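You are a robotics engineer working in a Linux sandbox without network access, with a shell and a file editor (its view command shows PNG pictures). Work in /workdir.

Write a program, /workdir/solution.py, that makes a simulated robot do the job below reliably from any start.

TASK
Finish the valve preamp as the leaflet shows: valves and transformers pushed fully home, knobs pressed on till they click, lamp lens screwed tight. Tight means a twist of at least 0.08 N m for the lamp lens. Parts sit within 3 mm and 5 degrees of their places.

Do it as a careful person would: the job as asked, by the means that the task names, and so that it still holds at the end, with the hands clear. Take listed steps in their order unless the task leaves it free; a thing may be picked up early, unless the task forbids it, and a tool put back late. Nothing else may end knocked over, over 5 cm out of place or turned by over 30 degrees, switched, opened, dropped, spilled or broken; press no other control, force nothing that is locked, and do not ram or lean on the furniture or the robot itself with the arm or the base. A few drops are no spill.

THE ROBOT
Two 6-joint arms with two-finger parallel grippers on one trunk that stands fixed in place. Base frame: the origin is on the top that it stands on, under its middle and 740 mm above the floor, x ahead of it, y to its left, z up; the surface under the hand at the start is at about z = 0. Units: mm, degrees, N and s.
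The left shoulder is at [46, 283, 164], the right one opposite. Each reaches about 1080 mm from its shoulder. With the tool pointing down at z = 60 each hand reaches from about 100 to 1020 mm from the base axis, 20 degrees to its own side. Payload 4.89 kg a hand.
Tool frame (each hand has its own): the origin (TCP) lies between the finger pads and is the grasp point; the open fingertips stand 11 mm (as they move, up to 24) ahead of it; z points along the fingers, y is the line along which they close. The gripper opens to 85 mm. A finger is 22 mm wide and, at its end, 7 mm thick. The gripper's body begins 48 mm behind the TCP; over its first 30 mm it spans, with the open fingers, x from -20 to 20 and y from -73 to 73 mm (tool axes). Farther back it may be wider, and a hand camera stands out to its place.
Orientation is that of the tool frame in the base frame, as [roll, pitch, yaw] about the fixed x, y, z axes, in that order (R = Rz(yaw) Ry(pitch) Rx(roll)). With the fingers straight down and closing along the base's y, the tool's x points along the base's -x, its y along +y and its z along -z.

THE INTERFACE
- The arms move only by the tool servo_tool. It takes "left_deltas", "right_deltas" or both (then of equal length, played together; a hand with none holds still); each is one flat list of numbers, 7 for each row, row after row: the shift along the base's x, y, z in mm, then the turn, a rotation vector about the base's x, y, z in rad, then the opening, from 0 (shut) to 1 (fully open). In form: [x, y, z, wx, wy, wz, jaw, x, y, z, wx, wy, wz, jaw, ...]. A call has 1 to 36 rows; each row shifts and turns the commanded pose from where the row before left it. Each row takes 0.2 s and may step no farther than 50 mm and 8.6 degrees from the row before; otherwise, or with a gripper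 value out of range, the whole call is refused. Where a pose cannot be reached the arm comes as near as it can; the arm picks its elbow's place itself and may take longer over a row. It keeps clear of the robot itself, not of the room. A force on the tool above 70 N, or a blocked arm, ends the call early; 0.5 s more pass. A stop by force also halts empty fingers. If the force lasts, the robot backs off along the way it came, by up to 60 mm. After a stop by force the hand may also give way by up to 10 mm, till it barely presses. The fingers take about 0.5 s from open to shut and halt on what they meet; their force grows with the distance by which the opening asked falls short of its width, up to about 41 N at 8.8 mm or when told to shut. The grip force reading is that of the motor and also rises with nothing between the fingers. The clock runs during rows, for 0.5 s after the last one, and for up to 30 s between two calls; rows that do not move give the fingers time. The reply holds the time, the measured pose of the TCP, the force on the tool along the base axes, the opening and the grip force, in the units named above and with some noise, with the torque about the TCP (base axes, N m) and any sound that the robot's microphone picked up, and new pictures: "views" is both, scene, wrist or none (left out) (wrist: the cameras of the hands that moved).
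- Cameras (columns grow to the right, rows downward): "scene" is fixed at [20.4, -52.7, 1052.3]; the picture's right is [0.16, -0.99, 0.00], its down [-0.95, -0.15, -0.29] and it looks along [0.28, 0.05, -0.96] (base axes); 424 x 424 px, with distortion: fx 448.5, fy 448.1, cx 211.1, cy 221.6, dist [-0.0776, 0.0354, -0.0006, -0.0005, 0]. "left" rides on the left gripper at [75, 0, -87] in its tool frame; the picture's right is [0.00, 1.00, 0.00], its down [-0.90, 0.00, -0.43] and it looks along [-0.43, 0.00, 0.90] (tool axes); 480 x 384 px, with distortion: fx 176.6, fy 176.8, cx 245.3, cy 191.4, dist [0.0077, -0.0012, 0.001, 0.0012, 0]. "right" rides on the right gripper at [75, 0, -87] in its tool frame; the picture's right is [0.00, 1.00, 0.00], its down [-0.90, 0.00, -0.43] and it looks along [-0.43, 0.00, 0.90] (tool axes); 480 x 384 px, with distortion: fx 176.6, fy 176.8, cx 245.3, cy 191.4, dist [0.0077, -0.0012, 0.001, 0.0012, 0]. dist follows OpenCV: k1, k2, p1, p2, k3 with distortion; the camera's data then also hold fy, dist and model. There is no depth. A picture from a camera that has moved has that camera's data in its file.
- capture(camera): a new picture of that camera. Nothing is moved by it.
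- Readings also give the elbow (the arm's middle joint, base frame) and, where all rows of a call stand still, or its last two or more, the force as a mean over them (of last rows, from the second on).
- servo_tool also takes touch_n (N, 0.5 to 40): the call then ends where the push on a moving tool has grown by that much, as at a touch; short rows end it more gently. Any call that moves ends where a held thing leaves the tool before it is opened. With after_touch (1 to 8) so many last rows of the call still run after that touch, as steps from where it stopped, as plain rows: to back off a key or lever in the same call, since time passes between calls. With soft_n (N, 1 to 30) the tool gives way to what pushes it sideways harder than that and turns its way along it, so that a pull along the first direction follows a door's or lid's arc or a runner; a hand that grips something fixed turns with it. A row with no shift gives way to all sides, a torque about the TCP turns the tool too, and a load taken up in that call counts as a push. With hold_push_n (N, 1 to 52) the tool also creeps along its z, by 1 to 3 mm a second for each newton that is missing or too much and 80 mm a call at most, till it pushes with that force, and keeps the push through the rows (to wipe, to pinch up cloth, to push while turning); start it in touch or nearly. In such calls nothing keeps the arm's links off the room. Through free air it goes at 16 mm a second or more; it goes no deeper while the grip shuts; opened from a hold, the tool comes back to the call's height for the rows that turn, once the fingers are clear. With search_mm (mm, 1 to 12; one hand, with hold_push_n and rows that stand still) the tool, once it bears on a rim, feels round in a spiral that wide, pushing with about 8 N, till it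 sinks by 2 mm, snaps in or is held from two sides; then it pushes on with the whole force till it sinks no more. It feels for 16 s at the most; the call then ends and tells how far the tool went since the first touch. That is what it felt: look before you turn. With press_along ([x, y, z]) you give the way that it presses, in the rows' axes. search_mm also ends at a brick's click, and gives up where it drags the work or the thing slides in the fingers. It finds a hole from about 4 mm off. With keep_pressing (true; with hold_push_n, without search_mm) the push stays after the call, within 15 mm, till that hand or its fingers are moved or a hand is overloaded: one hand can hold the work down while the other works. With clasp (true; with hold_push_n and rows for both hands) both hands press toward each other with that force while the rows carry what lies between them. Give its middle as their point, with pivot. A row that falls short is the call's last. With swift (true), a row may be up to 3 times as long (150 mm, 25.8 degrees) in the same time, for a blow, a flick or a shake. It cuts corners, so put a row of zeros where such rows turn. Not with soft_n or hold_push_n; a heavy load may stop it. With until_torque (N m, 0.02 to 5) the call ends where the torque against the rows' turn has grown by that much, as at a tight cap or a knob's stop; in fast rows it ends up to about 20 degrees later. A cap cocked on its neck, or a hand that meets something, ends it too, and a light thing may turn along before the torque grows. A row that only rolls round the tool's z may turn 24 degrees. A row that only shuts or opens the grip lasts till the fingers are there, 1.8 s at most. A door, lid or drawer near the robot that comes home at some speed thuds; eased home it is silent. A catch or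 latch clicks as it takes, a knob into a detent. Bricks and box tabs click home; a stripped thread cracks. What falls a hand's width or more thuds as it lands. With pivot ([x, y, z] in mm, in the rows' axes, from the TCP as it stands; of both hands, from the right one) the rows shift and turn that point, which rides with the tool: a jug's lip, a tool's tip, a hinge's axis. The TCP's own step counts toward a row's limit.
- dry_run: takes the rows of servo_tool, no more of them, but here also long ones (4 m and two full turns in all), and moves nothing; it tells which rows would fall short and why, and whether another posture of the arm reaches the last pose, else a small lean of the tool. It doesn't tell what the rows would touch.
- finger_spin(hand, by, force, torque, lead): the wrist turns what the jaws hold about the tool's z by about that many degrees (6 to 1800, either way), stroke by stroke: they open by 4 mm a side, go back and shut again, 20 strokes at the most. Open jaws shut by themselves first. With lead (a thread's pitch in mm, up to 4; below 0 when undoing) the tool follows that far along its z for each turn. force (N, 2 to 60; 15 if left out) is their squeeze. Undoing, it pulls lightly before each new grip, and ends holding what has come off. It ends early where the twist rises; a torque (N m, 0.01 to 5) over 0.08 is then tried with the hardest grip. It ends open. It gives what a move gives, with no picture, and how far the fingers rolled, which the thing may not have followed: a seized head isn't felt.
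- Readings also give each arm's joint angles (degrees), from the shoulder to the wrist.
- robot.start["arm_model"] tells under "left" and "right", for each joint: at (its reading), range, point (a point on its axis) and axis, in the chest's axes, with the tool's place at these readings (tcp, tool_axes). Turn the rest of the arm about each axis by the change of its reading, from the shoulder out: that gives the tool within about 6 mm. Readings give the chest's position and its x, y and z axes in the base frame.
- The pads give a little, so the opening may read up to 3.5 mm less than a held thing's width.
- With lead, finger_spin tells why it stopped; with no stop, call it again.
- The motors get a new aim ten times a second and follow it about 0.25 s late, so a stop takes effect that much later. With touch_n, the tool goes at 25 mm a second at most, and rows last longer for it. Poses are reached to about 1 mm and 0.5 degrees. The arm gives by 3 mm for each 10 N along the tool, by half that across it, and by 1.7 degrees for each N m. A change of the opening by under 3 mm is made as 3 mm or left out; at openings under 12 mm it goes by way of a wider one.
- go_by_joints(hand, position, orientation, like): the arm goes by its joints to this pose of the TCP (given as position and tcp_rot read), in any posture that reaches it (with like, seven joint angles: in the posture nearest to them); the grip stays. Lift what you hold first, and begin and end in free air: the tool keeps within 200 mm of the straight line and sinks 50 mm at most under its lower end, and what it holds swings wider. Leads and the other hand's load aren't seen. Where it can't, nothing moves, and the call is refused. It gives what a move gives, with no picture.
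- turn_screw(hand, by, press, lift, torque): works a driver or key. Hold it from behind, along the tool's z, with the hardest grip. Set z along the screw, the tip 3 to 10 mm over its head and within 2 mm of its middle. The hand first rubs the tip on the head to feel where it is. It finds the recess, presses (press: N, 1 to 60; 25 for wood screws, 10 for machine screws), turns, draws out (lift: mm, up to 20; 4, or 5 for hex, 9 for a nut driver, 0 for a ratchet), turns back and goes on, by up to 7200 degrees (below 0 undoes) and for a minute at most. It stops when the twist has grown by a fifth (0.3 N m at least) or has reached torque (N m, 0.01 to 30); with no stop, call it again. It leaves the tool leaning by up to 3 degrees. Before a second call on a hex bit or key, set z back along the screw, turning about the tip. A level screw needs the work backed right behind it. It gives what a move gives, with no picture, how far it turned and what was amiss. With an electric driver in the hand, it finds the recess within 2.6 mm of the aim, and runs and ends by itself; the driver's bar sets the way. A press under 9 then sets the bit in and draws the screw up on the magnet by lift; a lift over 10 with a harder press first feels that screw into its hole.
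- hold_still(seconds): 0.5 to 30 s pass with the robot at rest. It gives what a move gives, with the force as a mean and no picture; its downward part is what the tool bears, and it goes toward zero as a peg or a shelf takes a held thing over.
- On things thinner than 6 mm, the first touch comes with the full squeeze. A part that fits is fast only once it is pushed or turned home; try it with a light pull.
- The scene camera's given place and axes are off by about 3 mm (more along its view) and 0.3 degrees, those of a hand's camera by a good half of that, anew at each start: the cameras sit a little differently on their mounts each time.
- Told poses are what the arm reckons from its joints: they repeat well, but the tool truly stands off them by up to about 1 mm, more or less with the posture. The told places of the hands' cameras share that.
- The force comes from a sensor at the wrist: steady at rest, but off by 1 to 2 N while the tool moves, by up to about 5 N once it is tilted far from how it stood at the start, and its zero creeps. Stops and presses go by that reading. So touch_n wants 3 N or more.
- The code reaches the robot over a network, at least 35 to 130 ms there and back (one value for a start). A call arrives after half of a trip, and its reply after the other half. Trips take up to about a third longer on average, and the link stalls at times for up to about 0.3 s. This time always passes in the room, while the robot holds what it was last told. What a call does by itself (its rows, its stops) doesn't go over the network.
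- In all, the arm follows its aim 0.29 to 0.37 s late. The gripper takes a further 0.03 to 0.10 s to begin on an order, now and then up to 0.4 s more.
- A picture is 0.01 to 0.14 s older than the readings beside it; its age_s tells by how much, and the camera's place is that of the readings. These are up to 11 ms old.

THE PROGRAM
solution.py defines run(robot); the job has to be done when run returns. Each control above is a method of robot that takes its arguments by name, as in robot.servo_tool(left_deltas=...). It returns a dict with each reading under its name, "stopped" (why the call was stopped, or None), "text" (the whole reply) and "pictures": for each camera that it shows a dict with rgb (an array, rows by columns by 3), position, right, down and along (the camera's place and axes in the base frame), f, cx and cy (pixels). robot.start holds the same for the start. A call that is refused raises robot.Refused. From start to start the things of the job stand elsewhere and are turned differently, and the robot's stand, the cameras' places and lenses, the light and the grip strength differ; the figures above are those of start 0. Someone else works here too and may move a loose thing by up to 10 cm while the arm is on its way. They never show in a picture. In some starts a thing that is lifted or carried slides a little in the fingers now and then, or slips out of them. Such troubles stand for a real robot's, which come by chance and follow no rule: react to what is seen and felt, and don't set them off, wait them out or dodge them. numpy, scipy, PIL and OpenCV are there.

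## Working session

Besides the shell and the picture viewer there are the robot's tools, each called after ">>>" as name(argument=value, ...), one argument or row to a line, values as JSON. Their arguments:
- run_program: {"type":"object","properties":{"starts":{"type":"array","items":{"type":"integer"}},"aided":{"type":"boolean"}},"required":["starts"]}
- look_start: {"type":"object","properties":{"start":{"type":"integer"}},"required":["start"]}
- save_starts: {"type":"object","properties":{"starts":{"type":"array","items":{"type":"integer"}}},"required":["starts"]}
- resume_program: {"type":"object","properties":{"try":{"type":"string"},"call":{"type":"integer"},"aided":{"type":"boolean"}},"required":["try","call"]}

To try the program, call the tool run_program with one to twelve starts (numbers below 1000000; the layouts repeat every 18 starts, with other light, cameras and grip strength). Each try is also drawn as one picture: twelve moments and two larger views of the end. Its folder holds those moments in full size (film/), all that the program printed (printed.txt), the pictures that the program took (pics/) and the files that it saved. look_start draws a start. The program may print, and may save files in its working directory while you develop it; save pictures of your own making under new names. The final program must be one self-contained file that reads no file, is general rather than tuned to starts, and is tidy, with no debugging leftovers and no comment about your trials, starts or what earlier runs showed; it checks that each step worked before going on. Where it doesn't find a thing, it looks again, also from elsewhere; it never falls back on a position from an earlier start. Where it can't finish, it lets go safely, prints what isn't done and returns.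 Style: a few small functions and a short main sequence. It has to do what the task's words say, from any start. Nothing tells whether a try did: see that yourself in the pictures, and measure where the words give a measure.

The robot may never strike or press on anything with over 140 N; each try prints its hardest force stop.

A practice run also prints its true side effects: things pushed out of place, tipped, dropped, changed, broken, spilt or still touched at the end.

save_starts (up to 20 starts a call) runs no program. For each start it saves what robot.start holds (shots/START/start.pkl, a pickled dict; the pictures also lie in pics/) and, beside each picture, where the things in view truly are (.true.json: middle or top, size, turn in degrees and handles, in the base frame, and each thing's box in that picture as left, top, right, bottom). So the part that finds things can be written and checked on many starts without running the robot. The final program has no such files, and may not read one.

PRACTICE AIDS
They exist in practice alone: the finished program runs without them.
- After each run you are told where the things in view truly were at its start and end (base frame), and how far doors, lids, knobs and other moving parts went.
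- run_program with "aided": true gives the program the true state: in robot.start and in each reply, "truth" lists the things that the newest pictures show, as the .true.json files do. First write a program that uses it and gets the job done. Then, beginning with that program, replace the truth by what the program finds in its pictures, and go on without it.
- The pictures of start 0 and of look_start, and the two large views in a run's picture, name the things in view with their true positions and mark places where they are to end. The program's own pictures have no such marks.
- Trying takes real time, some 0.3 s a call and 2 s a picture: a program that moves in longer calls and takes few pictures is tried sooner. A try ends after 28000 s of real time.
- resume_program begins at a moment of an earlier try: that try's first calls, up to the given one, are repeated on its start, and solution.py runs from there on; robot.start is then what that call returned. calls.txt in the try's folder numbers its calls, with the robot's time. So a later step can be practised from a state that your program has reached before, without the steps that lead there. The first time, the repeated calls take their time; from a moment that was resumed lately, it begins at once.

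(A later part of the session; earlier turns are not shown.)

```bash
cd /workdir; cat src/70* src/75* 
```

```text
# ---------------------------------------------------------------- keeping track of the bench

DOWN = np.diag([-1.0, 1.0, -1.0])
SWEEP = [(590, 340), (590, 200), (590, 60), (425, 60), (425, 200), (425, 340), (285, 340), (285, 200), (285, 60),
         (145, 60), (145, 200), (65, 130)]      # where the camera goes, mirrored for the right arm
WORK_AREA = np.array([370.0, -20]), (350, 400)


@lru_cache(3)
def relief_of(fixed, chassis, rack, loose, fitted):
    furniture = [thing.at(tops) for thing, tops in ((chassis, CHASSIS_TOPS), (rack, RACK_TOPS)) if thing]
    return fixed.plus(*furniture, *[part.skin for part in loose], *[chassis.at(part.skin) for part in fitted])


def surroundings(stands, unknown):
    """The robot's own body, the leaflets' stands, the wall behind them, and a guess for what is still unseen."""
    relief = Relief().plus(ROBOT_TOPS, *[stand.at(STAND_TOPS) for stand in stands])
    x, y = np.indices(Relief.SIZE) + Relief.CORNER[:, None, None]
    heights = np.maximum(relief.heights, np.where(np.abs(y) > 520, max(unknown, 150), unknown).astype(np.float32))
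    heights[x > max([stand.position[0] + 105 for stand in stands], default=690)] = 1100
    return Relief(heights)


class Bench:
    """What is known about the bench, and the looking that keeps it up to date."""

    def __init__(self, robot):
        self.robot, self.arms = robot, [Arm(robot, "right"), Arm(robot, "left")]
        for arm in self.arms:
            arm.shunned = self.partner(arm).upper_arm(*self.partner(arm).rest)
        self.fixed = surroundings([], 230)
        self.chassis = self.rack = self.deck = None
        self.loose, self.fitted = [], {}      # fitted parts are kept by seat, in the chassis's frame

    def relief(self, *without):
        loose = tuple(part for part in self.loose if part not in without)
        return relief_of(self.fixed, self.chassis, self.rack, loose, tuple(self.fitted.values()))

    def partner(self, arm):
        return self.arms[1 - self.arms.index(arm)]

    def go(self, arm, p, R, then=()):
        """Travel to a pose if there is a way to it, and on from it; tell whether there was."""
        for poses in routes(self.relief(), arm, p, R):
            if arm.can_follow(poses + list(then)):
                arm.follow(poses)
                return True
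        return False

    def park(self, arm):
        if np.linalg.norm(arm.p - arm.rest[0]) > 10 and not self.go(arm, *arm.rest):
            raise Setback(f"the {arm.side} arm has no way to its rest")

    def park_both(self):
        for arm in sorted(self.arms, key=lambda arm: -arm.sign * arm.p[1])[::-1]:
            self.park(arm)

    def picture(self, arm):
        view = View(arm, self.robot.capture(camera=arm.side)["pictures"][arm.side])
        view.hide_hand(self.partner(arm))
        if arm.held:
            view.hide(arm.held.moved(arm.p, arm.R).skin[::50])
        if arm.table_colour is not None:
            view.sort_colours()
        return view

    def look(self, arm, target, count=3):
        """Pictures of a place from several sides."""
        self.park(self.partner(arm))
        if arm.opening < FULL_OPENING and not arm.held:
            arm.shift(Z * next(rise for rise in range(0, 400, 20) if fits(self.relief(), arm.p + rise * Z, arm.R, FULL_OPENING, 8)))
            arm.grip(FULL_OPENING)
        poses, views = list(viewpoints(self.relief(), arm, target)), []

        def merit(pose):
            novelty = sum(min(angle(pose[1] @ CAMERA_SIGHT, view.axes[2]), 45) ** 0.5 for view in views)
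            return novelty - pose[0][2] / 150 - abs(arm.roll(*pose) - arm.roll(arm.p, arm.R)) / 500
        while poses and len(views) < count:
            poses.sort(key=merit)
            if self.go(arm, *poses.pop()):
                views.append(self.picture(arm))
        return views

    def sweep(self):
        """Pictures of the whole bench from above."""
        views = []
        for arm in self.arms:
            self.park(self.partner(arm))
            for x, y in SWEEP:
                camera = np.array([x, y * arm.sign, 377.0])
                R = turn(Z, 130 * -arm.sign) @ DOWN if x > 500 else DOWN
                if self.go(arm, camera - R @ CAMERA_MOUNT, R):
                    if arm.opening < FULL_OPENING:
                        arm.grip(FULL_OPENING)
                    views.append(self.picture(arm))
        return views

    def calibrate_hand(self, arm):
        """Learn how this hand's camera sits; give the chassis's place as this arm reckons it."""
        self.park(self.partner(arm))
        sights = [(0, -135, -Z), (50, -45, -Z), (-50, 45, -Z), (0, 135, -Z),
                  (-30, 0, unit(0.45 * X - Z)), (30, 0, unit(-0.45 * arm.sign * Y - Z))]
        poses = [aimed(arm, self.chassis.at((20, y, DECK_TOP)), 200, roll, z) for y, roll, z in sights]
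        views = [self.picture(arm) for pose in poses if self.go(arm, *pose)]
        arm.hand_eye, chassis = calibrate(views, self.chassis)
        return views, chassis

    def get_bearings(self):
        """Find the chassis and the furniture, calibrate both cameras on the sockets, and take stock."""
        for arm in self.arms:
            if not in_free_air(self.relief(), arm, arm.p, arm.R):
                above = np.r_[arm.p[:2], max(arm.p[2], 320)]
                arm.follow([(above, arm.R), (np.minimum(above, (560, np.inf, np.inf)), arm.R)])
        views = self.sweep()
        for arm in self.arms:
            arm.table_colour = table_colour([view for view in views if view.arm is arm])
        for view in views:
            view.sort_colours()
        score, chassis = find_deck(views, Placed(350 * X, 0), bare_deck(), 400)
        if score < 0.35:
            raise Setback("the chassis was not found")
        self.chassis, self.fixed = chassis, surroundings(find_stands(views), 120)
        (_, left), (close, self.chassis) = (self.calibrate_hand(arm) for arm in self.arms[::-1])
        self.arms[1].shift_reckoning(self.chassis.position - left.position)
        self.deck = fine_detail(close, grid(self.chassis.at(DECK_TOP * Z), DECK_HALF, 1, self.chassis.axes), 1)
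        for view in views:
            view.place(view.arm.hand_eye)
        self.take_stock(views)

    def take_stock(self, views):
        """Find the furniture, the parts that are still loose, and whatever else is in the way."""
        self.rack = find_rack(views)
        around = surroundings(find_stands(views), 0)
        ground = relief_of(around, self.chassis, self.rack, (), tuple(self.fitted.values()))
        taken = relief_of(Relief((around.heights > 0).astype(np.float32)), self.chassis, None, (), ())
        self.loose = racked_parts(views, self.rack)
        taken = taken.plus(*[part.skin for part in self.loose])
        for kind in KIT:
            for part in loose_parts(kind, views, ground, taken, *WORK_AREA, 2 * self.missing(kind) + 3) if self.missing(kind) > 0 else ():
                if self.missing(kind) > 0 and part.seen and not taken.widened(3).at(part.position):
                    self.loose.append(part)
                    taken = taken.plus(part.skin)
        self.fixed = around.plus(other_things(views, ground.plus(*[part.skin for part in self.loose])))

    def missing(self, kind):
        return KIT[kind] - sum(part.kind is kind for part in [*self.loose, *self.fitted.values()])

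    def survey(self):
        views = self.sweep()
        self.find_chassis(views)
        self.take_stock(views)

    def chassis_in(self, views):
        """Where these pictures show the chassis, or None."""
        for view, part in itertools.product(views, self.fitted.values()):
            view.hide(self.chassis.at(part.skin[::50]))
        deck = grid(self.chassis.at(DECK_TOP * Z), DECK_HALF, 1, self.chassis.axes)
        shown = np.max([view.sample(view.clear, deck) for view in views], 0)
        score, chassis = match_deck(views, self.chassis, self.deck * shown, 1, 6, np.arange(-2.05, 2.1, 0.1))
        if score < 0.4 and len(views) > 2:
            score, chassis = find_deck(views, self.chassis, self.deck, 130)
        return chassis if score > 0.35 else None

    def find_chassis(self, views):
        chassis = self.chassis_in(views) if views else None
        if chassis is None:
            raise Setback("the chassis was not found")
        if chassis.gap(self.chassis) > 1.5:
            self.chassis = chassis

    def check_chassis(self, arm):
        """Glance at the chassis, and look at it from all sides if it seems to have moved."""
        middle = self.chassis.at(DECK_TOP * Z)
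        views = self.look(arm, middle, 1)
        chassis = views and self.chassis_in(views)
        if not chassis or chassis.gap(self.chassis) > 2.5:
            self.find_chassis(views + self.look(arm, middle, 3))

    def inspect(self, arm, part):
        """Look closely at a loose part and its neighbours, and note how they lie."""
        views = self.look(arm, part.position) or self.look(self.partner(arm), part.position)
        self.loose.remove(part)
        if not views:
            raise Setback(f"there is no view of the {part.kind.name}")
        if np.linalg.norm(part.position - self.rack.position) < 200:
            score, rack = settle_on_table(RACK, self.rack.position, self.rack.axes, views, 2)
            self.rack = rack if score > 0.15 else self.rack
        for k, other in enumerate(self.loose):
            if np.linalg.norm(other.position - part.position) < 110 and not other.inspected:
                fit = fit_part(other.kind, other.position, other.axes, views, 2)
                self.loose[k] = fit if fit.seen else other
        taken = relief_of(self.fixed, self.chassis, None, tuple(self.loose), ())
        for half in (72, 144):
            best = max([fit_part(part.kind, part.position, part.axes, views, 2.5)]
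                       + loose_parts(part.kind, views, self.relief(), taken, part.position, (half, half), 3), key=lambda fit: fit.score)
            if best.seen:
                self.loose.append(replace(best, inspected=np.linalg.norm(best.position - part.position) < 40))
                return
        raise Setback(f"the {part.kind.name} is not where it was")


# ---------------------------------------------------------------- choosing what to do

TWIST = 25      # a plug's pins meet their holes every 45 degrees, so it is twisted this far either way


@dataclass
class Way:
    """One handling of a part. Without a finisher, it is only carried, or slid by the shift, to where there is room."""
    arm: Arm
    part: Part
    grasp: Grasp
    finisher: Arm = None
    shift: np.ndarray = None


def seated(kind, seat):
    """A part that is home, in the chassis's frame."""
    return Part(kind, np.r_[(SOCKETS | POSTS)[seat], kind.home + kind.length / 2], UPRIGHT)


def can_reach(relief, arm, grasp):
    return all(reaches(relief, arm, p, grasp.R) for p in (grasp.p, grasp.before)) and any(
        arm.can_follow(poses + [(grasp.p, grasp.R)]) for poses in itertools.islice(routes(relief, arm, grasp.before, grasp.R), 1))


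def finishers(bench, kind, seat):
    """The arms that can bring such a part home, with reach to spare if any can."""
    home = seated(kind, seat).moved(bench.chassis.position, bench.chassis.axes)
    relief, grasp = bench.relief(), end_grasp(home, Y)
    for height in (170, 80):
        arms = [arm for arm in bench.arms if any(can_reach(relief, arm, replace(grasp, p=p, R=R, back=height))
                                                 for p, R in placings(relief, arm, gripped(home, grasp.p, grasp.R), home.at(0), 0, TWIST))]
        if arms:
            return arms
    raise Setback(f"no hand reaches {seat}")


def direct_ways(bench, part, arms, least):
    """Ways to take a part straight to its seat. One that lies is passed from hand to hand to set it upright."""
    relief = bench.relief(part)
    if not part.kind.pins and np.ptp(relief.at(part.skin)) > 1:      # it may stand askew
        return
    for grasp, finisher in itertools.product(grasps(relief, part, least), arms):
        arm = finisher if part.standing else bench.partner(finisher)
        if grasp.direct and can_reach(relief, arm, grasp) \
                and (part.standing or any(meetings(relief, arm, finisher, gripped(part, grasp.p, grasp.R)))):
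            yield Way(arm, part, grasp, finisher)


def clearing_ways(bench, part, least):
    """Ways to get a part out of a tight place."""
    relief = bench.relief(part)
    for grasp, arm in itertools.product(grasps(relief, part, least), bench.arms):
        if can_reach(relief, arm, grasp):
            yield Way(arm, part, grasp)
    for plain in (True, False):
        for (hold, shift), arm in itertools.product(drags(relief, part, plain), bench.arms):
            if reaches(relief, arm, hold.p + shift, hold.R) and can_reach(relief, arm, hold):
                yield Way(arm, part, hold, shift=shift)


def blockers(bench, part):
    """The neighbours without which this part could be got at."""
    for other in bench.loose:
        if other is not part and np.linalg.norm(other.position - part.position) < 120:
            relief = bench.relief(part, other)
            if grasps(relief, part, 3) or drags(relief, part, True) or drags(relief, part, False):
                yield other


def ways(bench, kind, arms):
    """All ways to get on with a part of this kind, the safest first."""
    parts = sorted((part for part in bench.loose if part.kind is kind), key=lambda part: not part.inspected)
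    for least in (3, 2, 1):
        for part in parts:
            yield from direct_ways(bench, part, arms, least)
        for part in parts:
            yield from clearing_ways(bench, part, least)
        for part in parts:
            for other in blockers(bench, part):
                yield from clearing_ways(bench, other, least)
```

```bash
cd /workdir; cat src/80* src/90*
```

```text
# ---------------------------------------------------------------- handling the parts

def close_in(bench, way):
    """Bring the open hand to just short of a part and see that it is still there; give how far off it is."""
    arm, part, grasp = way.arm, way.part, way.grasp
    bench.park(bench.partner(arm))
    arm.grip(grasp.opening)
    if not bench.go(arm, grasp.before, grasp.R):
        raise Setback(f"there is no way to the {part.kind.name}")
    arm.settle(grasp.before, grasp.R)
    spread = (2, 2, 0, 0, 0, 0) if part.standing else (2, 0, 2, 0, 3, 0)
    fit = Part(part.kind, *refine(part.kind.fine, part.position, part.axes, [bench.picture(arm)], spread))
    if fit.colour < 0.1 or np.linalg.norm(fit.position - part.position) > 5:
        part.inspected = False
        raise Setback(f"the {part.kind.name} has moved")
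    return fit.position - part.position


def take(arm, part, grasp):
    """Go from just short of a part to round it, and shut the fingers on it."""
    blocked = arm.feel(grasp.p, grasp.R, 6) and np.linalg.norm(arm.p - grasp.p) > 3
    if not blocked:
        arm.grip(0)
    if blocked or not -4.5 < arm.width - grasp.width < 2.5:
        arm.grip(grasp.opening)
        arm.follow([(grasp.before, grasp.R)], 15)
        raise Setback(f"the {arm.side} hand did not get the {part.kind.name}")
    arm.held = gripped(part, arm.p, arm.R)


def pick_up(bench, way):
    arm, part, grasp = way.arm, way.part, way.grasp
    close_in(bench, way)
    part.inspected = False
    take(arm, part, grasp)
    bench.loose.remove(part)
    aside = arm.p + way_out(bench.relief(), part, grasp) + Z
    arm.follow([(aside, arm.R), (aside + 40 * Z, arm.R)], 8)


def slide(bench, way):
    """Press the fingertips on the back of a lying part and draw it along the table."""
    arm, part, hold = way.arm, way.part, way.grasp
    close_in(bench, way)
    part.inspected = False
    if not arm.feel(hold.p + 6 * hold.R[:, 2], hold.R, 3) or np.linalg.norm(arm.p - hold.p) > 6:
        arm.shift(50 * Z)
        raise Setback(f"the fingers missed the {part.kind.name}")
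    start = arm.p
    arm.press(6, arm.still(2) + arm.rows([(start + way.shift, arm.R)], 4.3, 5))
    part.position = part.position + 0.9 * (arm.p - start) * (1, 1, 0)
    bench.loose[bench.loose.index(part)] = replace(part)
    arm.shift(50 * Z, 8)


def bring_over(bench, arm, places, tilts=(0,), twist=0):
    """Carry the held part to just above the first of these places that will do; give the pose at which it rests there."""
    bench.park(bench.partner(arm))
    for tilt, place in itertools.product(tilts, places):
        for p, R in placings(bench.relief(), arm, arm.held, place, tilt, twist)[:4]:
            if bench.go(arm, p + 45 * Z, R, [(p, R)]):
                return p, R
    raise Setback(f"the {arm.side} arm can't bring the {arm.held.kind.name} to its place")


def let_go(arm):
    part, arm.held = arm.held.moved(arm.p, arm.R), None
    arm.grip(arm.width + 10)
    return replace(part, inspected=False)


def put_down(bench, arm):
    """Set the held part on a free spot of the table: a knob or the lens upright, a plug as nearly level as it can be."""
    tilts = (90, -90, 75, -75, 60, -60, 105, -105, 120, -120, 0) if arm.held.kind.pins else (0,)
    p, R = bring_over(bench, arm, free_spots(bench.relief())[:40:4], tilts)
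    arm.feel(p - 10 * Z, R, 4, step=2.5)
    bench.loose.append(let_go(arm))


def hand_over(bench, giver, taker):
    """Pass a part that is held from the side to the other hand, which takes it from the top."""
    for pose, grasp in itertools.islice(meetings(bench.relief(), giver, taker, giver.held), 0, 40, 5):
        taker.grip(grasp.opening)
        if bench.go(giver, *pose) and bench.go(taker, grasp.before - 50 * grasp.R[:, 2], grasp.R, [(grasp.p, grasp.R)]):
            break
    else:
        raise Setback("the hands can't meet")
    part = giver.held.moved(giver.p, giver.R)
    grasp = end_grasp(part, grasp.R[:, 1])
    taker.settle(grasp.before, grasp.R)
    take(taker, part, grasp)
    let_go(giver)
    giver.shift(-80 * giver.R[:, 2])


def fetch(bench, kind, seat):
    """Get a part of this kind into a hand that can take it to the seat, making room first if need be."""
    bench.park_both()
    arms = finishers(bench, kind, seat)
    for _ in range(14):
        way = next(ways(bench, kind, arms), None)
        if way is None:
            break
        if not way.part.inspected:
            bench.inspect(way.arm, way.part)
            continue
        if way.finisher:
            pick_up(bench, way)
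            if way.finisher is not way.arm:
                hand_over(bench, way.arm, way.finisher)
            return way.finisher
        if way.shift is None:
            pick_up(bench, way)
            put_down(bench, way.arm)
        else:
            slide(bench, way)
        bench.park_both()
    raise Setback(f"there is no way to get at a {kind.name}")


# ---------------------------------------------------------------- fitting the parts

LATTICE = sorted((a * X + b * heading(60.0) for a in range(-5, 6) for b in range(-5, 6)), key=np.linalg.norm)[:61]


def find_hole(relief, arm, p, R):
    """Dip the held part onto its seat here and there until it sinks in; give the tool's height at a miss."""
    places = [p + arm.held.kind.play * step for step in LATTICE]
    places = places[:1] + [place for place in places[1:] if fits(relief, place + 10 * Z, R, arm.width, 1)]
    beside = min(places, key=lambda place: abs(np.linalg.norm(place - p) - 4))
    arm.settle(beside + 40 * Z, R)
    arm.feel(beside, R, 4, step=2)
    top = arm.p[2]
    for place in places:
        lifted, over = (np.r_[q[:2], top + 3] for q in (arm.p, place))
        arm.feel(over - 8 * Z, R, 4, step=1.6, via=(lifted, lifted, over, over))
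        top = max(top, arm.p[2])
        if arm.p[2] < top - 1.8:
            return top
    raise Setback(f"the {arm.held.kind.name} did not find its seat")


def twist_in(arm, p, R, top):
    """With its spigot in the socket, twist a plug to and fro until its pins drop in."""
    for by in (TWIST, -TWIST, TWIST + 8, -TWIST - 8):
        lever = np.r_[(p + R @ arm.held.at(0) - arm.p)[:2], 0]
        arm.press(6, arm.still(1) + arm.rows([(arm.p, turn(Z, by) @ R)], 1, 2), until_torque=0.15, pivot=lever.tolist())
        arm.press(8, arm.still(5))
        if arm.p[2] < top - 6:
            return
    raise Setback(f"the pins of the {arm.held.kind.name} did not go in")


def click_home(bench, arm, part):
    """Let go of a part that stands in its seat, and press on its top with the shut fingers until it clicks."""
    let_go(arm)
    p = part.at(part.kind.length) + tip_reach(0) * Z
    arm.back_off(p[2] + 25 - arm.p[2])
    arm.grip(0)
    for force in (32, 48):
        arm.settle(p + 15 * Z, arm.R)
        arm.feel(p - 2 * Z, arm.R, 4, step=2)
        clicked = "snap" in arm.press(force, arm.still(12))["text"]
        height = arm.p[2] - p[2]
        arm.back_off(40)
        if clicked:
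            return
    if abs(height) > 2:
        bench.loose.append(part)
        raise Setback(f"the {part.kind.name} did not click home")


def free_turn(relief, arm, p, R, opening):
    """How far the open hand can roll back and forth from this pose."""
    def clear(degrees):
        rolled = R @ turn(Z, degrees)
        return fits(relief, p, rolled, opening, 2) and reaches(relief, arm, p, rolled)
    return [max(itertools.takewhile(clear, range(0, 65 * sign, 5 * sign)), key=abs, default=0) for sign in (-1, 1)]


def screw_in(bench, arm, p, R):
    """Turn the lens down its thread, in strokes that keep the fingers clear of its neighbours, until it is tight."""
    back, forth = free_turn(bench.relief(), arm, p, R, arm.width + 11)
    start = turn(-Z, back) @ R
    find_hole(bench.relief(), arm, p + (R - start) @ arm.held.position, start)
    lens, arm.held = arm.held, None
    for _ in range(2000 // (forth - back)):
        reply = arm.note(arm.robot.finger_spin(hand=arm.side, by=forth - back, force=20, torque=0.13, lead=1.0))
        arm.opening = arm.width
        if "rose to the torque" in reply["text"]:
            return
        arm.follow([(arm.p + (arm.R - start) @ lens.position, start)])
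    raise Setback("the lens does not get tight")


def fit_home(bench, arm, seat):
    """Bring the held part over its seat and push or screw it home."""
    bench.check_chassis(arm)
    part = seated(arm.held.kind, seat).moved(bench.chassis.position, bench.chassis.axes)
    p, R = bring_over(bench, arm, [part.at(0)], twist=TWIST)
    if part.kind is LENS:
        screw_in(bench, arm, p, R)
    else:
        top = find_hole(bench.relief(), arm, p, R)
        if part.kind.pins:
            twist_in(arm, p, R, top)
        else:
            arm.press(8, arm.still(8))
        click_home(bench, arm, part)
    bench.fitted[seat] = seated(part.kind, seat)


def recover(bench):
    """Empty the hands safely, and look for whatever has been lost."""
    for arm in bench.arms:
        if arm.held:
            put_down(bench, arm)
    if any(bench.missing(kind) for kind in KIT):
        bench.survey()


# ---------------------------------------------------------------- the job

LEAFLET = [(TALL, "RECTIFIER"), (SHORT, "DRIVER"), (SHORT, "OUTPUT"), (METAL, "GAIN A"), (METAL, "GAIN B"),
           (RED, "MIC IN"), (BLUE, "LINE OUT"), (KNOB, "first shaft"), (KNOB, "second shaft"), (KNOB, "third shaft"),
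           (LENS, "POWER")]


def persist(bench, step, tries=6):
    """Do a step; after a setback, put things in order and try again."""
    for attempt in range(tries):
        try:
            if attempt and bench.rack:
                recover(bench)
            return step()
        except (Setback, bench.robot.Refused) as why:
            print(f"Setback: {why}")
    raise Setback("too many setbacks")


def run(robot):
    bench = Bench(robot)
    try:
        persist(bench, bench.get_bearings, 2)
        for kind, seat in LEAFLET:
            persist(bench, lambda: fit_home(bench, fetch(bench, kind, seat), seat))
    except Setback:
        print("Not done:", ", ".join(f"{kind.name} ({seat})" for kind, seat in LEAFLET if seat not in bench.fitted))
    for arm in bench.arms:
        with suppress(Setback, robot.Refused):
            if arm.held:
                put_down(bench, arm)
    with suppress(Setback, robot.Refused):
        bench.park_both()
```

>>> run_program(
  starts=[0,9],
  aided=true,
)

```text
start 0: the program ran to its end; ended at 1960 s after 829 calls; force stops 0; side effects: none; picture: runs/027_start0/film.png
truly, at the start (base frame, mm): tall glass valve middle [465.0, -95.0, 62.0], turned -90.0 degrees; short glass valve middle [283.0, -70.0, 19.0], turned 169.0 degrees; short glass valve middle [196.0, -70.0, 16.0], turned -170.0 degrees; transformer module middle [486.0, 76.0, 17.0], turned -110.0 degrees; metal valve middle [287.0, 5.0, 19.0], turned 118.0 degrees; metal valve middle [314.0, -207.0, 16.0], turned -160.0 degrees; transformer module middle [572.0, -221.0, 17.0], turned -176.0 degrees; control knob middle [125.0, -1.0, 10.0], turned 14.0 degrees; control knob middle [224.0, 62.0, 10.0], turned 69.0 degrees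; control knob middle [57.0, -69.0, 10.0], turned 136.0 degrees; lamp lens middle [175.0, 74.0, 10.0], turned -156.0 degrees; leaflet middle [634.0, 90.0, 133.0], turned -90.0 degrees; preamp chassis middle [350.0, 205.0, 52.0], turned -90.0 degrees; tweeter middle [470.0, -275.0, 12.0], turned -90.0 degrees; felt block middle [470.0, -365.0, 13.0], turned -90.0 degrees; woofer middle [380.0, -275.0, 19.0], turned -90.0 degrees
truly, at the end (base frame, mm): tall glass valve middle [465.0, -95.0, 62.0], turned -90.0 degrees; short glass valve middle [283.0, -70.0, 19.0], turned 169.0 degrees; short glass valve middle [196.0, -70.0, 16.0], turned -170.0 degrees; transformer module middle [342.0, 309.0, 67.0], turned -90.0 degrees; metal valve middle [287.0, 5.0, 19.0], turned 118.0 degrees; metal valve middle [314.0, -207.0, 16.0], turned -160.0 degrees; transformer module middle [572.0, -221.0, 17.0], turned -176.0 degrees; control knob middle [290.0, 309.0, 65.0], turned -1.0 degrees; control knob middle [290.0, 240.0, 65.0], turned 54.0 degrees; control knob middle [57.0, -69.0, 10.0], turned 136.0 degrees; lamp lens middle [289.0, 101.0, 65.0], turned 53.0 degrees; leaflet middle [634.0, -500.0, 133.0], turned -90.0 degrees; speaker cabinet middle [341.0, -500.0, 50.0], turned -90.0 degrees; felt block middle [470.0, -365.0, 13.0], turned -90.0 degrees; crossover board middle [380.0, -365.0, 14.0], turned -90.0 degrees; baffle board middle [390.0, -670.0, 27.0], turned -90.0 degrees
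Setback: the red transformer has moved
Setback: the knob did not find its seat
Setback: the knob did not find its seat
Setback: the knob did not find its seat

start 9: the program ran to its end; ended at 973 s after 434 calls; force stops 0; side effects: none; picture: runs/027_start9/film.png
truly, at the start (base frame, mm): tall glass valve middle [465.0, 5.0, 62.0], turned -90.0 degrees; short glass valve middle [343.0, -124.0, 15.0], turned -111.0 degrees; short glass valve middle [141.0, -42.0, 15.0], turned -176.0 degrees; transformer module middle [96.0, 72.0, 17.0], turned -175.0 degrees; metal valve middle [497.0, 141.0, 16.0], turned 20.0 degrees; metal valve middle [534.0, -65.0, 15.0], turned -106.0 degrees; transformer module middle [524.0, -115.0, 17.0], turned 178.0 degrees; control knob middle [270.0, -19.0, 14.0], turned 122.0 degrees; control knob middle [210.0, -59.0, 10.0], turned 162.0 degrees; control knob middle [232.0, -168.0, 10.0], turned 153.0 degrees; lamp lens middle [439.0, -113.0, 10.0], turned -21.0 degrees; leaflet middle [634.0, 190.0, 133.0], turned -90.0 degrees; tweeter middle [470.0, -175.0, 12.0], turned -90.0 degrees; felt block middle [470.0, -265.0, 13.0], turned -90.0 degrees; woofer middle [380.0, -175.0, 19.0], turned -90.0 degrees; leaflet middle [634.0, -400.0, 133.0], turned -90.0 degrees
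truly, at the end (base frame, mm): tall glass valve middle [465.0, 5.0, 62.0], turned -90.0 degrees; short glass valve middle [343.0, -124.0, 15.0], turned -111.0 degrees; short glass valve middle [141.0, -42.0, 15.0], turned -176.0 degrees; transformer module middle [342.0, 409.0, 67.0], turned -90.0 degrees; metal valve middle [497.0, 141.0, 16.0], turned 20.0 degrees; metal valve middle [534.0, -65.0, 15.0], turned -106.0 degrees; transformer module middle [524.0, -115.0, 17.0], turned 178.0 degrees; control knob middle [290.0, 340.0, 65.0], turned -134.0 degrees; control knob middle [290.0, 409.0, 65.0], turned -93.0 degrees; control knob middle [232.0, -168.0, 10.0], turned 153.0 degrees; lamp lens middle [290.0, 201.0, 65.0], turned 7.0 degrees; leaflet middle [634.0, -400.0, 133.0], turned -90.0 degrees; baffle board middle [390.0, -570.0, 27.0], turned -90.0 degrees; speaker cabinet middle [341.0, -400.0, 50.0], turned -90.0 degrees; baffle rest middle [369.0, -570.0, 11.0], turned -90.0 degrees; felt block middle [470.0, -265.0, 13.0], turned -90.0 degrees
```

```bash
cd /workdir; cut -c1-330 runs/027_start0/log.txt; echo; cut -c1-330 runs/027_start9/log.txt
```

```text
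 116  185 stock chassis (349.1 204.2 0.2) 0.05 rack (368.5 -95.8 0.0) off (-1.8 -0.7 -0.4) 11 tal(463 -96 62); blu(570 -221 18); red(484 74 16); sho(195 -71 16); sho(282 -71 20); met(313 -206 15); met(286 5 15); lam(174 73 10); kno(222 61 10); kno(123 -2 10); kno(56 -70 10)
 116  185 ===== knob second shaft real 156 dry 0
 149  247 inspect l knob(223 61 10) ax(0.00 0.00 1.00) c0.47 e0.35 moved (0.7 -0.3 0.0) err(-1.2 -1.1 0.0) tilt0
 150  247 WAY l knob(223 61 10) ax(0.00 0.00 1.00) c0.47 e0.35 room8 lean0 at30 open35 fin l
 158  260  last look (0.5 0.2 0.0) c0.28 e0.35 err(-1.2 -1.1 0.0) tilt0
 161  265  take l w 20.9 of 21.5 miss (0.6 -0.1 -0.3) F (-0.7 0.1 1.1) held (0.6 0.0 19.4) (0.00 0.00 -1.00)
 165  271  chassis 1 score 0.73 ('(0.8 -0.0 0.0)', 'gap 1.2')
 184  322 scan top 12.3 (-2.9 0.1)0.0 (-2.9 0.1)0.0 (-1.9 0.3)0.0 (-1.8 -0.9)0.2 (-0.7 0.3)-0.7 (-0.2 0.1)-1.2 (0.2 -0.1)-4.9 (0.0 -0.2)-4.2 (1.1 0.6)-0.4 (1.0 -0.1)-0.7 (2.4 0.2)0.0 (2.5 0.1)0.0 (3.2 -0.3)0.1
 197  358 scan top 12.3 (0.2 -3.1)-0.2 (-0.4 -2.4)0.0 (0.4 -2.4)-0.1 (0.0 -1.0)-0.7 (-0.2 -1.1)-0.6 (0.1 -0.5)-1.2 (-0.1 -0.2)-1.7 (-0.1 0.9)-0.2 (0.0 0.4)-1.0 (0.0 1.5)0.0 (0.0 2.5)0.1 (0.1 2.4)0.1 (0.1 3.0)0.1
 199  360  seat l roll 4 w 20.9 err(-0.4 -0.5 -0.1) tilt1
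 204  371  hole at (-0.2 0.2 7.6) tool (0.2 0.2 -7.6) dips 2 (12.6 7.9)
 205  374    l (291.5 239.7 85.3) F (0.0 1.1 8.4) w 20.9 P8 foot 55.3 
 214  387    l (291.3 239.9 100.2) F (-1.0 0.3 1.2) w 0.0 P foot 0.0 stopped in row 10 (left hand): touch
 215  390    l (291.4 239.8 98.7) F (-9.9 2.6 32.9) w 0.0 P32 foot 0.0 heard: snap
 216  392  HOME 
 216  392 ===== lamp lens POWER real 359 dry 19
 231  421 inspect r lamp (175 74 10) ax(0.00 0.00 1.00) c0.37 e0.55 moved (1.5 0.2 0.0) err(0.1 -0.3 0.0) tilt0
 232  421 WAY r lamp (175 74 10) ax(0.00 0.00 1.00) c0.37 e0.55 room8 lean0 at28 open35 fin r
 240  438  last look (-0.7 -0.9 0.0) c0.35 e0.55 err(0.1 -0.3 0.0) tilt0
 243  443  take r w 20.5 of 21.2 miss (0.1 0.4 0.2) F (-0.6 -0.3 -1.3) held (-0.5 -0.0 18.0) (0.01 -0.00 -1.00)
 247  449  chassis 1 score 0.78 ('(-0.2 -0.5 0.0)', 'gap 0.8')
 266  497 scan top 8.0 (-2.6 0.3)-0.2 (-2.7 0.1)-0.2 (-1.3 -0.0)-0.2 (-1.4 -0.2)-0.2 (-1.6 -0.3)-0.2 (0.2 -0.2)-3.4 (0.2 -0.2)-3.4 (0.2 -0.2)-3.4 (0.2 -0.2)-3.4 (0.3 -0.2)-3.3 (0.3 -0.1)-3.1 (2.3 0.2)0.0 (3.0 0.2)0.0
 279  528 scan top 8.0 (0.6 -3.3)0.1 (-0.6 -2.5)0.2 (0.0 -2.5)0.1 (0.2 -0.4)-3.0 (0.2 -0.4)-3.0 (0.3 -0.4)-2.8 (0.1 -0.3)-2.9 (0.2 -0.2)-2.7 (0.1 0.4)0.1 (-0.4 2.3)0.5 (-0.5 2.2)0.5 (0.7 2.9)0.5 (-0.5 2.4)0.6
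 281  530  seat r roll -67 w 20.5 err(-0.2 -1.5 1.0) tilt0
 286  542  hole at (0.0 -0.3 5.3) tool (0.3 0.1 -5.2) dips 2 (8.3 5.3)
 287  549    r (288.6 100.3 88.0) F (-0.2 0.3 -1.0) w 31.5 P foot 0.0 fingers rolled: 120.0 / strokes: 2
 289  561    r (289.5 100.4 87.5) F (0.2 0.5 -1.7) w 32.3 P foot 0.0 fingers rolled: 120.0 / strokes: 2
 291  573    r (288.7 100.3 87.7) F (-0.4 0.3 -1.4) w 32.3 P foot 0.0 fingers rolled: 120.0 / strokes: 2
 293  585    r (288.3 100.3 88.2) F (0.3 -0.7 -0.7) w 31.2 P foot 0.0 fingers rolled: 120.0 / strokes: 2
 295  597    r (289.4 100.3 87.8) F (-0.1 -0.6 -1.2) w 32.3 P foot 0.0 fingers rolled: 120.0 / strokes: 2
 297  609    r (288.2 100.2 88.0) F (-0.4 0.0 -1.3) w 32.3 P foot 0.0 fingers rolled: 120.0 / strokes: 2
 299  621    r (289.6 100.2 87.5) F (0.0 -0.1 -1.0) w 31.2 P foot 0.0 fingers rolled: 120.0 / strokes: 2
 301  633    r (288.6 100.2 87.3) F (-0.2 0.3 -0.9) w 32.3 P foot 0.0 fingers rolled: 120.0 / strokes: 2
 303  644    r (288.7 100.3 87.2) F (0.4 0.1 -1.1) w 32.3 P foot 0.0 fingers rolled: 120.0 / strokes: 2
 305  660    r (288.7 100.4 87.0) F (-0.8 0.1 -1.6) w 32.3 P foot 0.0 fingers rolled: 1.0 / strokes: 2 / stopped: the twist at the wrist rose to the torque asked for
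 305  660  HOME 
 305  660 ===== red transformer MIC IN real 691 dry 19
 324  694 inspect l red t(484 75 18) ax(-0.36 -0.93 0.02) c0.55 e0.61 moved (0.7 0.5 1.5) err(-1.6 -1.4 1.0) tilt90
 325  694 WAY l red t(484 75 18) ax(-0.36 -0.93 0.02) c0.55 e0.61 room5 lean12 at26 open49 fin r
 333  709 !!! SETBACK the red transformer has moved 
 333  709 RECOVER
 333  709 ===== red transformer MIC IN real 730 dry 20
 353  748 inspect l red t(499 132 18) ax(-0.31 -0.95 -0.02) c0.48 e0.65 moved (14.8 57.3 0.4) err(-0.8 -1.1 0.3) tilt90
 363  764 inspect l red t(499 132 18) ax(-0.30 -0.95 -0.04) c0.55 e0.62 moved (-0.2 0.5 -0.7) err(-1.0 -0.6 -0.4) tilt90
 364  764 WAY l red t(499 132 18) ax(-0.30 -0.95 -0.04) c0.55 e0.62 room5 lean2 at32 open49 fin r
 373  781  last look (-0.3 -0.4 -0.0) c0.57 e0.52 err(-1.0 -0.6 -0.4) tilt90
 376  788  take l w 35.0 of 34.6 miss (-0.6 -0.8 0.3) F (-0.2 0.3 0.7) held (3.9 0.0 15.6) (-1.00 0.00 -0.00)
 389  814  take r w 35.0 of 34.6 miss (-0.1 -0.2 -0.5) F (0.5 0.7 -0.4) held (-0.1 0.0 26.1) (-0.00 -0.00 -1.00)
 397  829  chassis 1 score 0.76 ('(-0.1 0.2 0.0)', 'gap 0.2')
 421  885 scan top 13.5 (-3.2 -0.5)0.3 (-2.2 0.9)0.1 (-2.0 -0.7)0.2 (-1.7 0.5)0.3 (-0.2 -0.6)-1.0 (-0.7 0.4)-0.7 (-0.0 -0.0)-1.1 (1.3 -0.4)-2.6 (1.4 -0.3)-2.6 (1.5 -0.3)-2.7 (2.1 -0.4)-1.8 (1.8 -0.0)-2.3 (2.2 -0.3)-2.1
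 434  926 scan top 13.5 (0.9 -2.0)-1.5 (0.6 -2.1)-1.1 (0.6 -1.2)-1.8 (0.5 -1.3)-1.3 (0.2 -0.8)-1.4 (1.0 -0.5)-2.8 (0.8 -0.2)-1.8 (-0.3 0.7)-0.6 (-0.2 0.3)-1.1 (0.2 1.2)-0.8 (-0.2 2.1)0.2 (0.1 3.1)0.1 (0.1 3.1)0.1
 436  927  seat r roll -121 w 34.6 err(0.6 -1.2 -0.5) tilt0
 441  939  hole at (0.6 -0.1 11.9) tool (0.5 0.1 -11.9) dips 2 (13.8 11.9)
 442  942    r (342.0 308.3 98.5) F (-1.8 0.1 -2.2) w 35.0 P6 foot 43.2 stopped in row 10 (right hand): the torque grew by the amount asked
 443  943    r (342.1 308.4 94.3) F (-1.6 -2.0 7.2) w 35.0 P8 foot 39.0 
 452  957    r (341.2 308.1 121.7) F (-0.6 0.0 -0.5) w 0.0 P foot 0.0 stopped in row 10 (right hand): touch
 453  960    r (341.1 308.4 120.2) F (-4.8 -8.2 32.0) w 0.0 P32 foot 0.0 heard: snap
 454  962  HOME 
 454  962 ===== knob first shaft real 962 dry 26
 472 1002 inspect l knob(123 -2 10) ax(0.00 0.00 1.00) c0.31 e0.34 moved (-0.3 -0.4 0.0) err(-1.7 -1.4 0.0) tilt0
 473 1002 WAY l knob(123 -2 10) ax(0.00 0.00 1.00) c0.31 e0.34 room8 lean0 at30 open35 fin l
 482 1022  last look (-0.3 0.1 0.0) c0.34 e0.36 err(-1.7 -1.4 0.0) tilt0
 485 1028  take l w 21.3 of 21.5 miss (0.9 0.5 -0.1) F (-0.9 0.5 0.7) held (-0.6 0.0 19.6) (0.00 -0.00 -1.00)
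 489 1034  chassis 1 score 0.64 ('(-1.3 -0.6 0.0)', 'gap 1.7')
 493 1046  seat l roll 5 w 21.3 err(-1.4 -0.7 -0.1) tilt0
 558 1261 !!! SETBACK the knob did not find its seat (13.0 11.6 11.8 12.8 12.8 11.8 12.8 12.7 13.0 12.8 12.8 13.0 12.7 12.6 13.0 12.8 12.8 12.9 12.8 12.5 12.9 12.8 12.8 12.7 12.8 12.8 12.7 12.7 12.7 12.8 12.6 12.7 12.9 12.7 12.9 12.5 12.7 12.8 12.9 12.8 12.7 12.6 12.6 12.7 12.7 12.7 13.0 12.8 12.5 12.8 12.6 12.8 12.6 12.3 12.7 1
 558 1261 RECOVER
 561 1270    l (161.7 141.0 30.2) F (-0.8 0.1 0.8) w 21.3 P foot -0.0 stopped in row 21 (left hand): touch
 563 1273  put down knob(160 140 10) ax(0.00 -0.00 1.00) c0.31 e0.34
 563 1273 ===== knob first shaft real 1408 dry 26
 580 1309 inspect l knob(161 140 10) ax(0.00 -0.00 1.00) c0.49 e0.34 moved (0.8 -0.1 -0.0) err(-1.0 -1.1 0.2) tilt0
 581 1309 WAY l knob(161 140 10) ax(0.00 -0.00 1.00) c0.49 e0.34 room8 lean0 at30 open35 fin l
 589 1323  last look (-0.3 0.5 0.0) c0.41 e0.28 err(-1.0 -1.1 0.2) tilt0
 592 1329  take l w 21.3 of 21.5 miss (-0.1 0.7 -0.2) F (-1.1 0.9 0.3) held (-0.5 -0.0 19.6) (-0.01 0.00 -1.00)
 596 1335  chassis 1 score 0.60 ('(-0.2 -0.8 0.0)', 'gap 1.2')
 599 1340  seat l roll 5 w 21.3 err(-1.2 -0.8 0.5) tilt1
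 664 1555 !!! SETBACK the knob did not find its seat (12.9 12.2 11.4 12.5 12.0 12.8 12.7 12.7 12.7 12.8 12.8 12.8 12.8 12.7 12.9 12.7 13.0 12.9 12.6 13.0 12.6 12.6 12.9 12.8 12.8 12.8 12.6 12.9 12.6 12.7 12.6 12.6 12.4 12.7 12.8 12.5 12.7 12.4 12.7 12.9 12.7 12.7 12.4 12.5 12.8 13.0 12.8 12.6 12.6 13.0 12.8 12.3 12.6 12.4 12.7 1
 664 1555 RECOVER
 667 1564    l (161.2 140.6 30.1) F (-0.8 0.6 0.2) w 21.3 P foot -0.1 stopped in row 21 (left hand): touch
 669 1566  put down knob(160 139 10) ax(0.00 -0.00 1.00) c0.49 e0.34
 669 1566 ===== knob first shaft real 1794 dry 26
 686 1602 inspect l knob(161 140 10) ax(0.00 0.00 1.00) c0.47 e0.34 moved (0.7 0.2 -0.1) err(-0.4 -1.3 0.0) tilt0
 687 1602 WAY l knob(161 140 10) ax(0.00 0.00 1.00) c0.47 e0.34 room8 lean0 at30 open35 fin l
 695 1617  last look (-0.9 -0.3 0.0) c0.41 e0.28 err(-0.4 -1.3 0.0) tilt0
 698 1622  take l w 21.3 of 21.5 miss (-0.3 0.9 -0.0) F (-0.8 0.0 0.9) held (-0.9 0.0 19.7) (0.00 -0.00 -1.00)
 702 1628  chassis 1 score 0.60 ('(-0.0 -0.9 0.0)', 'gap 1.2')
 705 1634  seat l roll 5 w 21.3 err(-1.2 -0.5 -0.1) tilt0
 768 1840 !!! SETBACK the knob did not find its seat (12.6 11.9 11.7 12.6 11.1 12.1 11.3 12.4 11.6 12.4 12.6 12.3 12.6 12.3 12.5 12.5 12.6 12.6 12.4 12.4 12.6 12.4 12.5 12.5 12.4 12.5 12.4 12.5 12.3 12.4 12.3 12.4 12.4 12.4 12.6 12.3 12.2 12.4 12.6 12.5 12.3 12.4 12.4 12.2 12.4 12.5 12.4 12.4 12.2 12.4 12.3 12.2 12.3 12.3 12.4 1
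 768 1840 RECOVER
 771 1848    l (160.4 140.9 29.9) F (-0.9 0.3 1.1) w 21.3 P foot -0.4 stopped in row 20 (left hand): touch
 773 1851  put down knob(159 140 10) ax(-0.00 0.00 1.00) c0.47 e0.34
 773 1851 ===== knob first shaft real 2103 dry 26
 790 1886 inspect l knob(160 140 10) ax(0.00 0.00 1.00) c0.58 e0.35 moved (0.4 0.1 0.2) err(-1.3 -1.3 0.0) tilt0
 791 1886 WAY l knob(160 140 10) ax(0.00 0.00 1.00) c0.58 e0.35 room8 lean0 at30 open35 fin l
 797 1896  last look (-0.2 -0.3 0.0) c0.42 e0.26 err(-1.3 -1.3 0.0) tilt0
 800 1901  take l w 21.3 of 21.5 miss (0.2 -0.4 -0.6) F (-1.5 0.6 0.1) held (0.5 -0.0 19.1) (-0.00 0.00 -1.00)
 804 1907  chassis 1 score 0.59 ('(-0.3 -0.8 0.0)', 'gap 1.0')
 807 1913  seat l roll 5 w 21.3 err(-1.0 -0.8 -0.3) tilt0
 815 1934  hole at (-0.8 0.5 9.7) tool (0.8 0.5 -9.7) dips 5 (12.7 12.0 11.6 12.7 10.0)
 816 1936    l (291.0 309.3 84.8) F (-2.4 -0.1 8.7) w 21.3 P8 foot 55.1 
 825 1949    l (290.8 308.7 100.1) F (-0.9 0.4 1.0) w 0.0 P foot 0.0 stopped in row 10 (left hand): touch
 826 1952    l (290.6 308.7 98.6) F (-9.6 0.7 29.8) w 0.0 P32 foot 0.0 heard: snap
 827 1954  HOME 
 829 1959 end real 2207

 111  176 stock chassis (350.7 305.2 0.0) 0.05 rack (370.4 5.3 0.0) off (0.9 0.2 -0.7) 11 tal(465 5 62); blu(524 -115 16); red(96 73 17); sho(142 -42 14); sho(343 -123 16); met(497 141 13); met(535 -64 13); lam(439 -112 10); kno(270 -18 14); kno(210 -59 10); kno(232 -168 10)
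 111  176 ===== knob second shaft real 152 dry 0
 125  238 inspect l knob(270 -19 14) ax(0.00 0.00 1.00) c0.69 e0.43 moved (0.6 -0.8 0.0) err(0.4 0.2 0.0) tilt0
 126  238 WAY l knob(270 -19 14) ax(0.00 0.00 1.00) c0.69 e0.43 room8 lean0 at30 open35 fin l
 134  250  last look (-0.2 -0.4 0.0) c0.39 e0.36 err(0.4 0.2 0.0) tilt0
 137  255  take l w 20.9 of 21.5 miss (-0.1 -0.2 0.1) F (0.0 -0.1 0.1) held (0.4 0.0 19.9) (-0.01 -0.00 -1.00)
 141  262  chassis 1 score 0.63 ('(0.4 -0.6 0.0)', 'gap 0.9')
 160  310 scan top 12.7 (-3.2 0.2)0.2 (-1.8 0.2)0.0 (-3.0 -0.1)0.2 (-1.0 -0.2)-0.4 (-0.8 -0.2)-0.7 (-0.8 0.0)-0.4 (0.1 0.5)-0.8 (0.0 -0.4)-4.7 (1.2 0.2)-0.4 (1.9 0.1)0.1 (1.8 0.1)0.1 (2.9 0.0)0.1 (3.0 0.0)0.1
 173  347 scan top 12.7 (-0.5 -3.1)0.0 (-0.6 -3.1)0.0 (0.7 -1.9)0.1 (0.0 -0.7)-1.3 (0.3 -0.9)-0.8 (-0.4 -0.6)-0.9 (-0.2 -0.4)-1.5 (0.2 0.3)-1.0 (0.2 1.1)-0.3 (0.2 0.9)-0.5 (-0.5 2.9)0.1 (0.3 2.0)-0.3 (-0.4 3.0)-0.1
 175  348  seat l roll 0 w 20.9 err(0.5 -0.2 -0.1) tilt1
 180  360  hole at (-0.2 -0.2 8.0) tool (0.2 -0.1 -8.0) dips 2 (13.5 8.7)
 181  362    l (290.2 340.0 86.3) F (-3.0 -0.5 9.1) w 20.9 P8 foot 55.7 
 188  372    l (290.0 339.9 100.0) F (-0.4 -0.2 1.0) w 0.0 P foot 0.0 stopped in row 10 (left hand): touch
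 189  375    l (290.4 340.0 98.5) F (-9.2 -1.0 33.2) w 0.0 P32 foot 0.0 heard: snap
 190  377  HOME 
 190  377 ===== lamp lens POWER real 330 dry 0
 205  403 inspect r lamp (441 -113 10) ax(0.00 0.00 1.00) c0.37 e0.56 moved (1.3 -0.9 0.0) err(1.7 0.2 0.0) tilt0
 206  403 WAY r lamp (441 -113 10) ax(0.00 0.00 1.00) c0.37 e0.56 room8 lean0 at28 open35 fin r
 214  417  last look (-1.9 1.5 0.0) c0.34 e0.51 err(1.7 0.2 0.0) tilt0
 217  423  take r w 20.3 of 21.2 miss (0.5 1.0 -0.2) F (1.2 -0.3 1.2) held (1.0 0.0 17.6) (0.00 0.00 -1.00)
 221  430  chassis 1 score 0.66 ('(-0.9 0.1 0.0)', 'gap 1.4')
 240  476 scan top 7.6 (-3.1 -0.1)0.1 (-2.0 -0.2)0.0 (-2.3 -0.2)0.3 (-1.1 0.1)-2.9 (-1.1 0.1)-2.9 (-1.1 0.1)-2.9 (-1.2 0.2)-2.8 (-0.2 0.2)-0.4 (1.2 0.1)0.6 (2.1 0.0)0.5 (2.0 -0.1)0.5 (2.0 -0.1)0.5 (2.6 -0.5)0.6
 253  508 scan top 7.6 (0.3 -2.8)0.5 (0.3 -2.8)0.5 (-0.4 -1.6)0.5 (0.3 -1.8)0.4 (-1.1 -0.2)-2.8 (-1.0 -0.3)-2.8 (0.9 -0.4)0.6 (-0.4 0.7)-0.1 (0.6 0.7)0.6 (-0.2 1.7)0.5 (-0.2 1.6)0.6 (0.2 2.8)0.5 (0.2 2.8)0.5
 255  509  seat r roll -61 w 20.3 err(-0.5 -0.4 0.2) tilt0
 260  521  hole at (-1.1 -0.2 4.8) tool (-0.4 1.1 -4.8) dips 2 (8.2 4.8)
 261  529    r (290.9 200.8 87.2) F (0.6 -0.5 0.6) w 31.6 P foot 0.0 fingers rolled: 120.0 / strokes: 2
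 263  541    r (291.1 201.1 87.1) F (0.4 0.5 0.9) w 32.8 P foot 0.0 fingers rolled: 120.0 / strokes: 2
 265  553    r (290.8 201.1 87.2) F (0.4 -0.1 0.4) w 32.8 P foot 0.0 fingers rolled: 120.0 / strokes: 2
 267  565    r (291.0 201.2 87.1) F (0.5 -0.2 1.1) w 31.6 P foot 0.0 fingers rolled: 120.0 / strokes: 2
 269  577    r (291.9 201.1 86.1) F (0.3 -0.1 1.1) w 32.5 P foot 0.0 fingers rolled: 120.0 / strokes: 2
 271  589    r (291.1 201.2 86.4) F (0.0 0.4 0.7) w 32.8 P foot 0.0 fingers rolled: 120.0 / strokes: 2
 273  600    r (291.8 200.9 86.5) F (1.0 -0.3 0.5) w 31.6 P foot 0.0 fingers rolled: 120.0 / strokes: 2
 275  612    r (292.1 201.3 85.9) F (1.0 0.4 0.9) w 32.5 P foot 0.0 fingers rolled: 120.0 / strokes: 2
 277  624    r (292.9 201.3 85.9) F (1.1 -0.5 0.9) w 32.5 P foot 0.0 fingers rolled: 120.0 / strokes: 2
 279  639    r (289.6 202.4 85.9) F (1.0 -0.3 0.6) w 32.5 P foot 0.0 fingers rolled: 1.0 / strokes: 2 / stopped: the twist at the wrist rose to the torque asked for
 279  639  HOME 
 279  639 ===== red transformer MIC IN real 645 dry 0
 296  678 inspect r red t(97 73 17) ax(-1.00 -0.10 -0.02) c0.50 e0.60 moved (1.1 -0.4 0.3) err(0.8 0.7 0.3) tilt90
 297  678 WAY r red t(97 73 17) ax(-1.00 -0.10 -0.02) c0.50 e0.60 room8 lean1 at21 open48 fin l
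 306  699  last look (0.1 -0.4 -0.0) c0.53 e0.50 err(0.8 0.7 0.3) tilt90
 309  705  take r w 34.8 of 34.0 miss (0.5 0.1 -0.9) F (1.0 -0.2 1.1) held (-8.6 0.0 14.4) (-1.00 0.00 -0.01)
 320  729  take l w 34.8 of 34.6 miss (0.8 1.0 0.3) F (0.4 6.7 2.5) held (1.1 -0.0 27.0) (0.00 0.00 -1.00)
 328  745  chassis 1 score 0.78 ('(-0.1 0.0 0.0)', 'gap 0.4')
 347  801 scan top 13.0 (-2.7 0.2)-0.2 (-2.2 0.3)-0.2 (-2.4 0.3)-0.4 (-0.7 -0.2)-2.1 (-0.6 -0.4)-4.2 (-0.1 -0.4)-4.7 (0.1 0.2)-1.8 (-0.1 -0.4)-5.2 (1.1 0.9)-1.0 (1.3 -0.5)-2.1 (1.8 0.4)-1.2 (2.5 0.2)-0.6 (2.0 -0.6)-1.0
 360  842 scan top 13.0 (0.8 -2.0)-1.2 (0.4 -2.3)-1.1 (-0.1 -2.8)-0.5 (-0.3 -1.6)-1.6 (0.1 -0.7)-4.9 (0.3 -0.4)-4.6 (0.1 -0.3)-4.4 (0.0 -0.2)-4.5 (0.5 0.8)-1.2 (-0.3 1.3)-0.9 (0.0 2.2)-0.3 (0.5 3.3)0.1 (-0.1 2.1)-0.1
 362  844  seat l roll 26 w 34.8 err(0.3 0.3 -0.4) tilt0
 367  855  hole at (0.2 -0.5 8.8) tool (-0.2 -0.5 -8.8) dips 2 (13.7 9.5)
 368  856    l (342.4 408.8 99.4) F (-0.5 -0.4 -1.1) w 34.8 P6 foot 42.7 stopped in row 5 (left hand): the torque grew by the amount asked
 369  858    l (343.0 408.9 95.1) F (-2.1 -0.8 6.6) w 34.8 P8 foot 38.4 
 376  868    l (341.9 409.0 121.6) F (-0.4 -0.5 0.6) w 0.0 P foot 0.0 stopped in row 10 (left hand): touch
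 377  872    l (341.9 409.5 120.1) F (-9.2 -4.2 34.1) w 0.0 P32 foot 0.0 heard: snap
 378  873  HOME 
 378  873 ===== knob first shaft real 851 dry 0
 396  907 inspect l knob(210 -59 10) ax(0.00 0.00 1.00) c0.63 e0.38 moved (0.0 -0.1 0.0) err(-0.2 -0.3 0.0) tilt0
 397  907 WAY l knob(210 -59 10) ax(0.00 0.00 1.00) c0.63 e0.38 room8 lean0 at30 open35 fin l
 405  920  last look (-0.1 0.6 0.0) c0.21 e0.33 err(-0.2 -0.3 0.0) tilt0
 408  925  take l w 20.3 of 21.5 miss (0.2 0.2 0.5) F (-0.1 -0.1 0.8) held (-0.1 -0.0 20.3) (-0.01 0.00 -1.00)
 412  932  chassis 1 score 0.62 ('(0.6 -0.9 0.0)', 'gap 1.2')
 415  936  seat l roll 17 w 20.3 err(0.6 -0.1 -0.2) tilt0
 420  948  hole at (0.1 -0.4 8.0) tool (-0.0 -0.4 -8.0) dips 2 (13.2 8.7)
 421  950    l (290.0 408.5 86.4) F (-0.8 -0.6 6.7) w 20.3 P8 foot 55.4 
 430  963    l (289.0 408.3 99.9) F (-0.1 -0.3 0.9) w 0.0 P foot 0.0 stopped in row 10 (left hand): touch
 431  966    l (289.4 408.3 98.7) F (-7.1 -3.8 31.7) w 0.0 P32 foot 0.0 heard: snap
 432  968  HOME 
 434  972 end real 948
```

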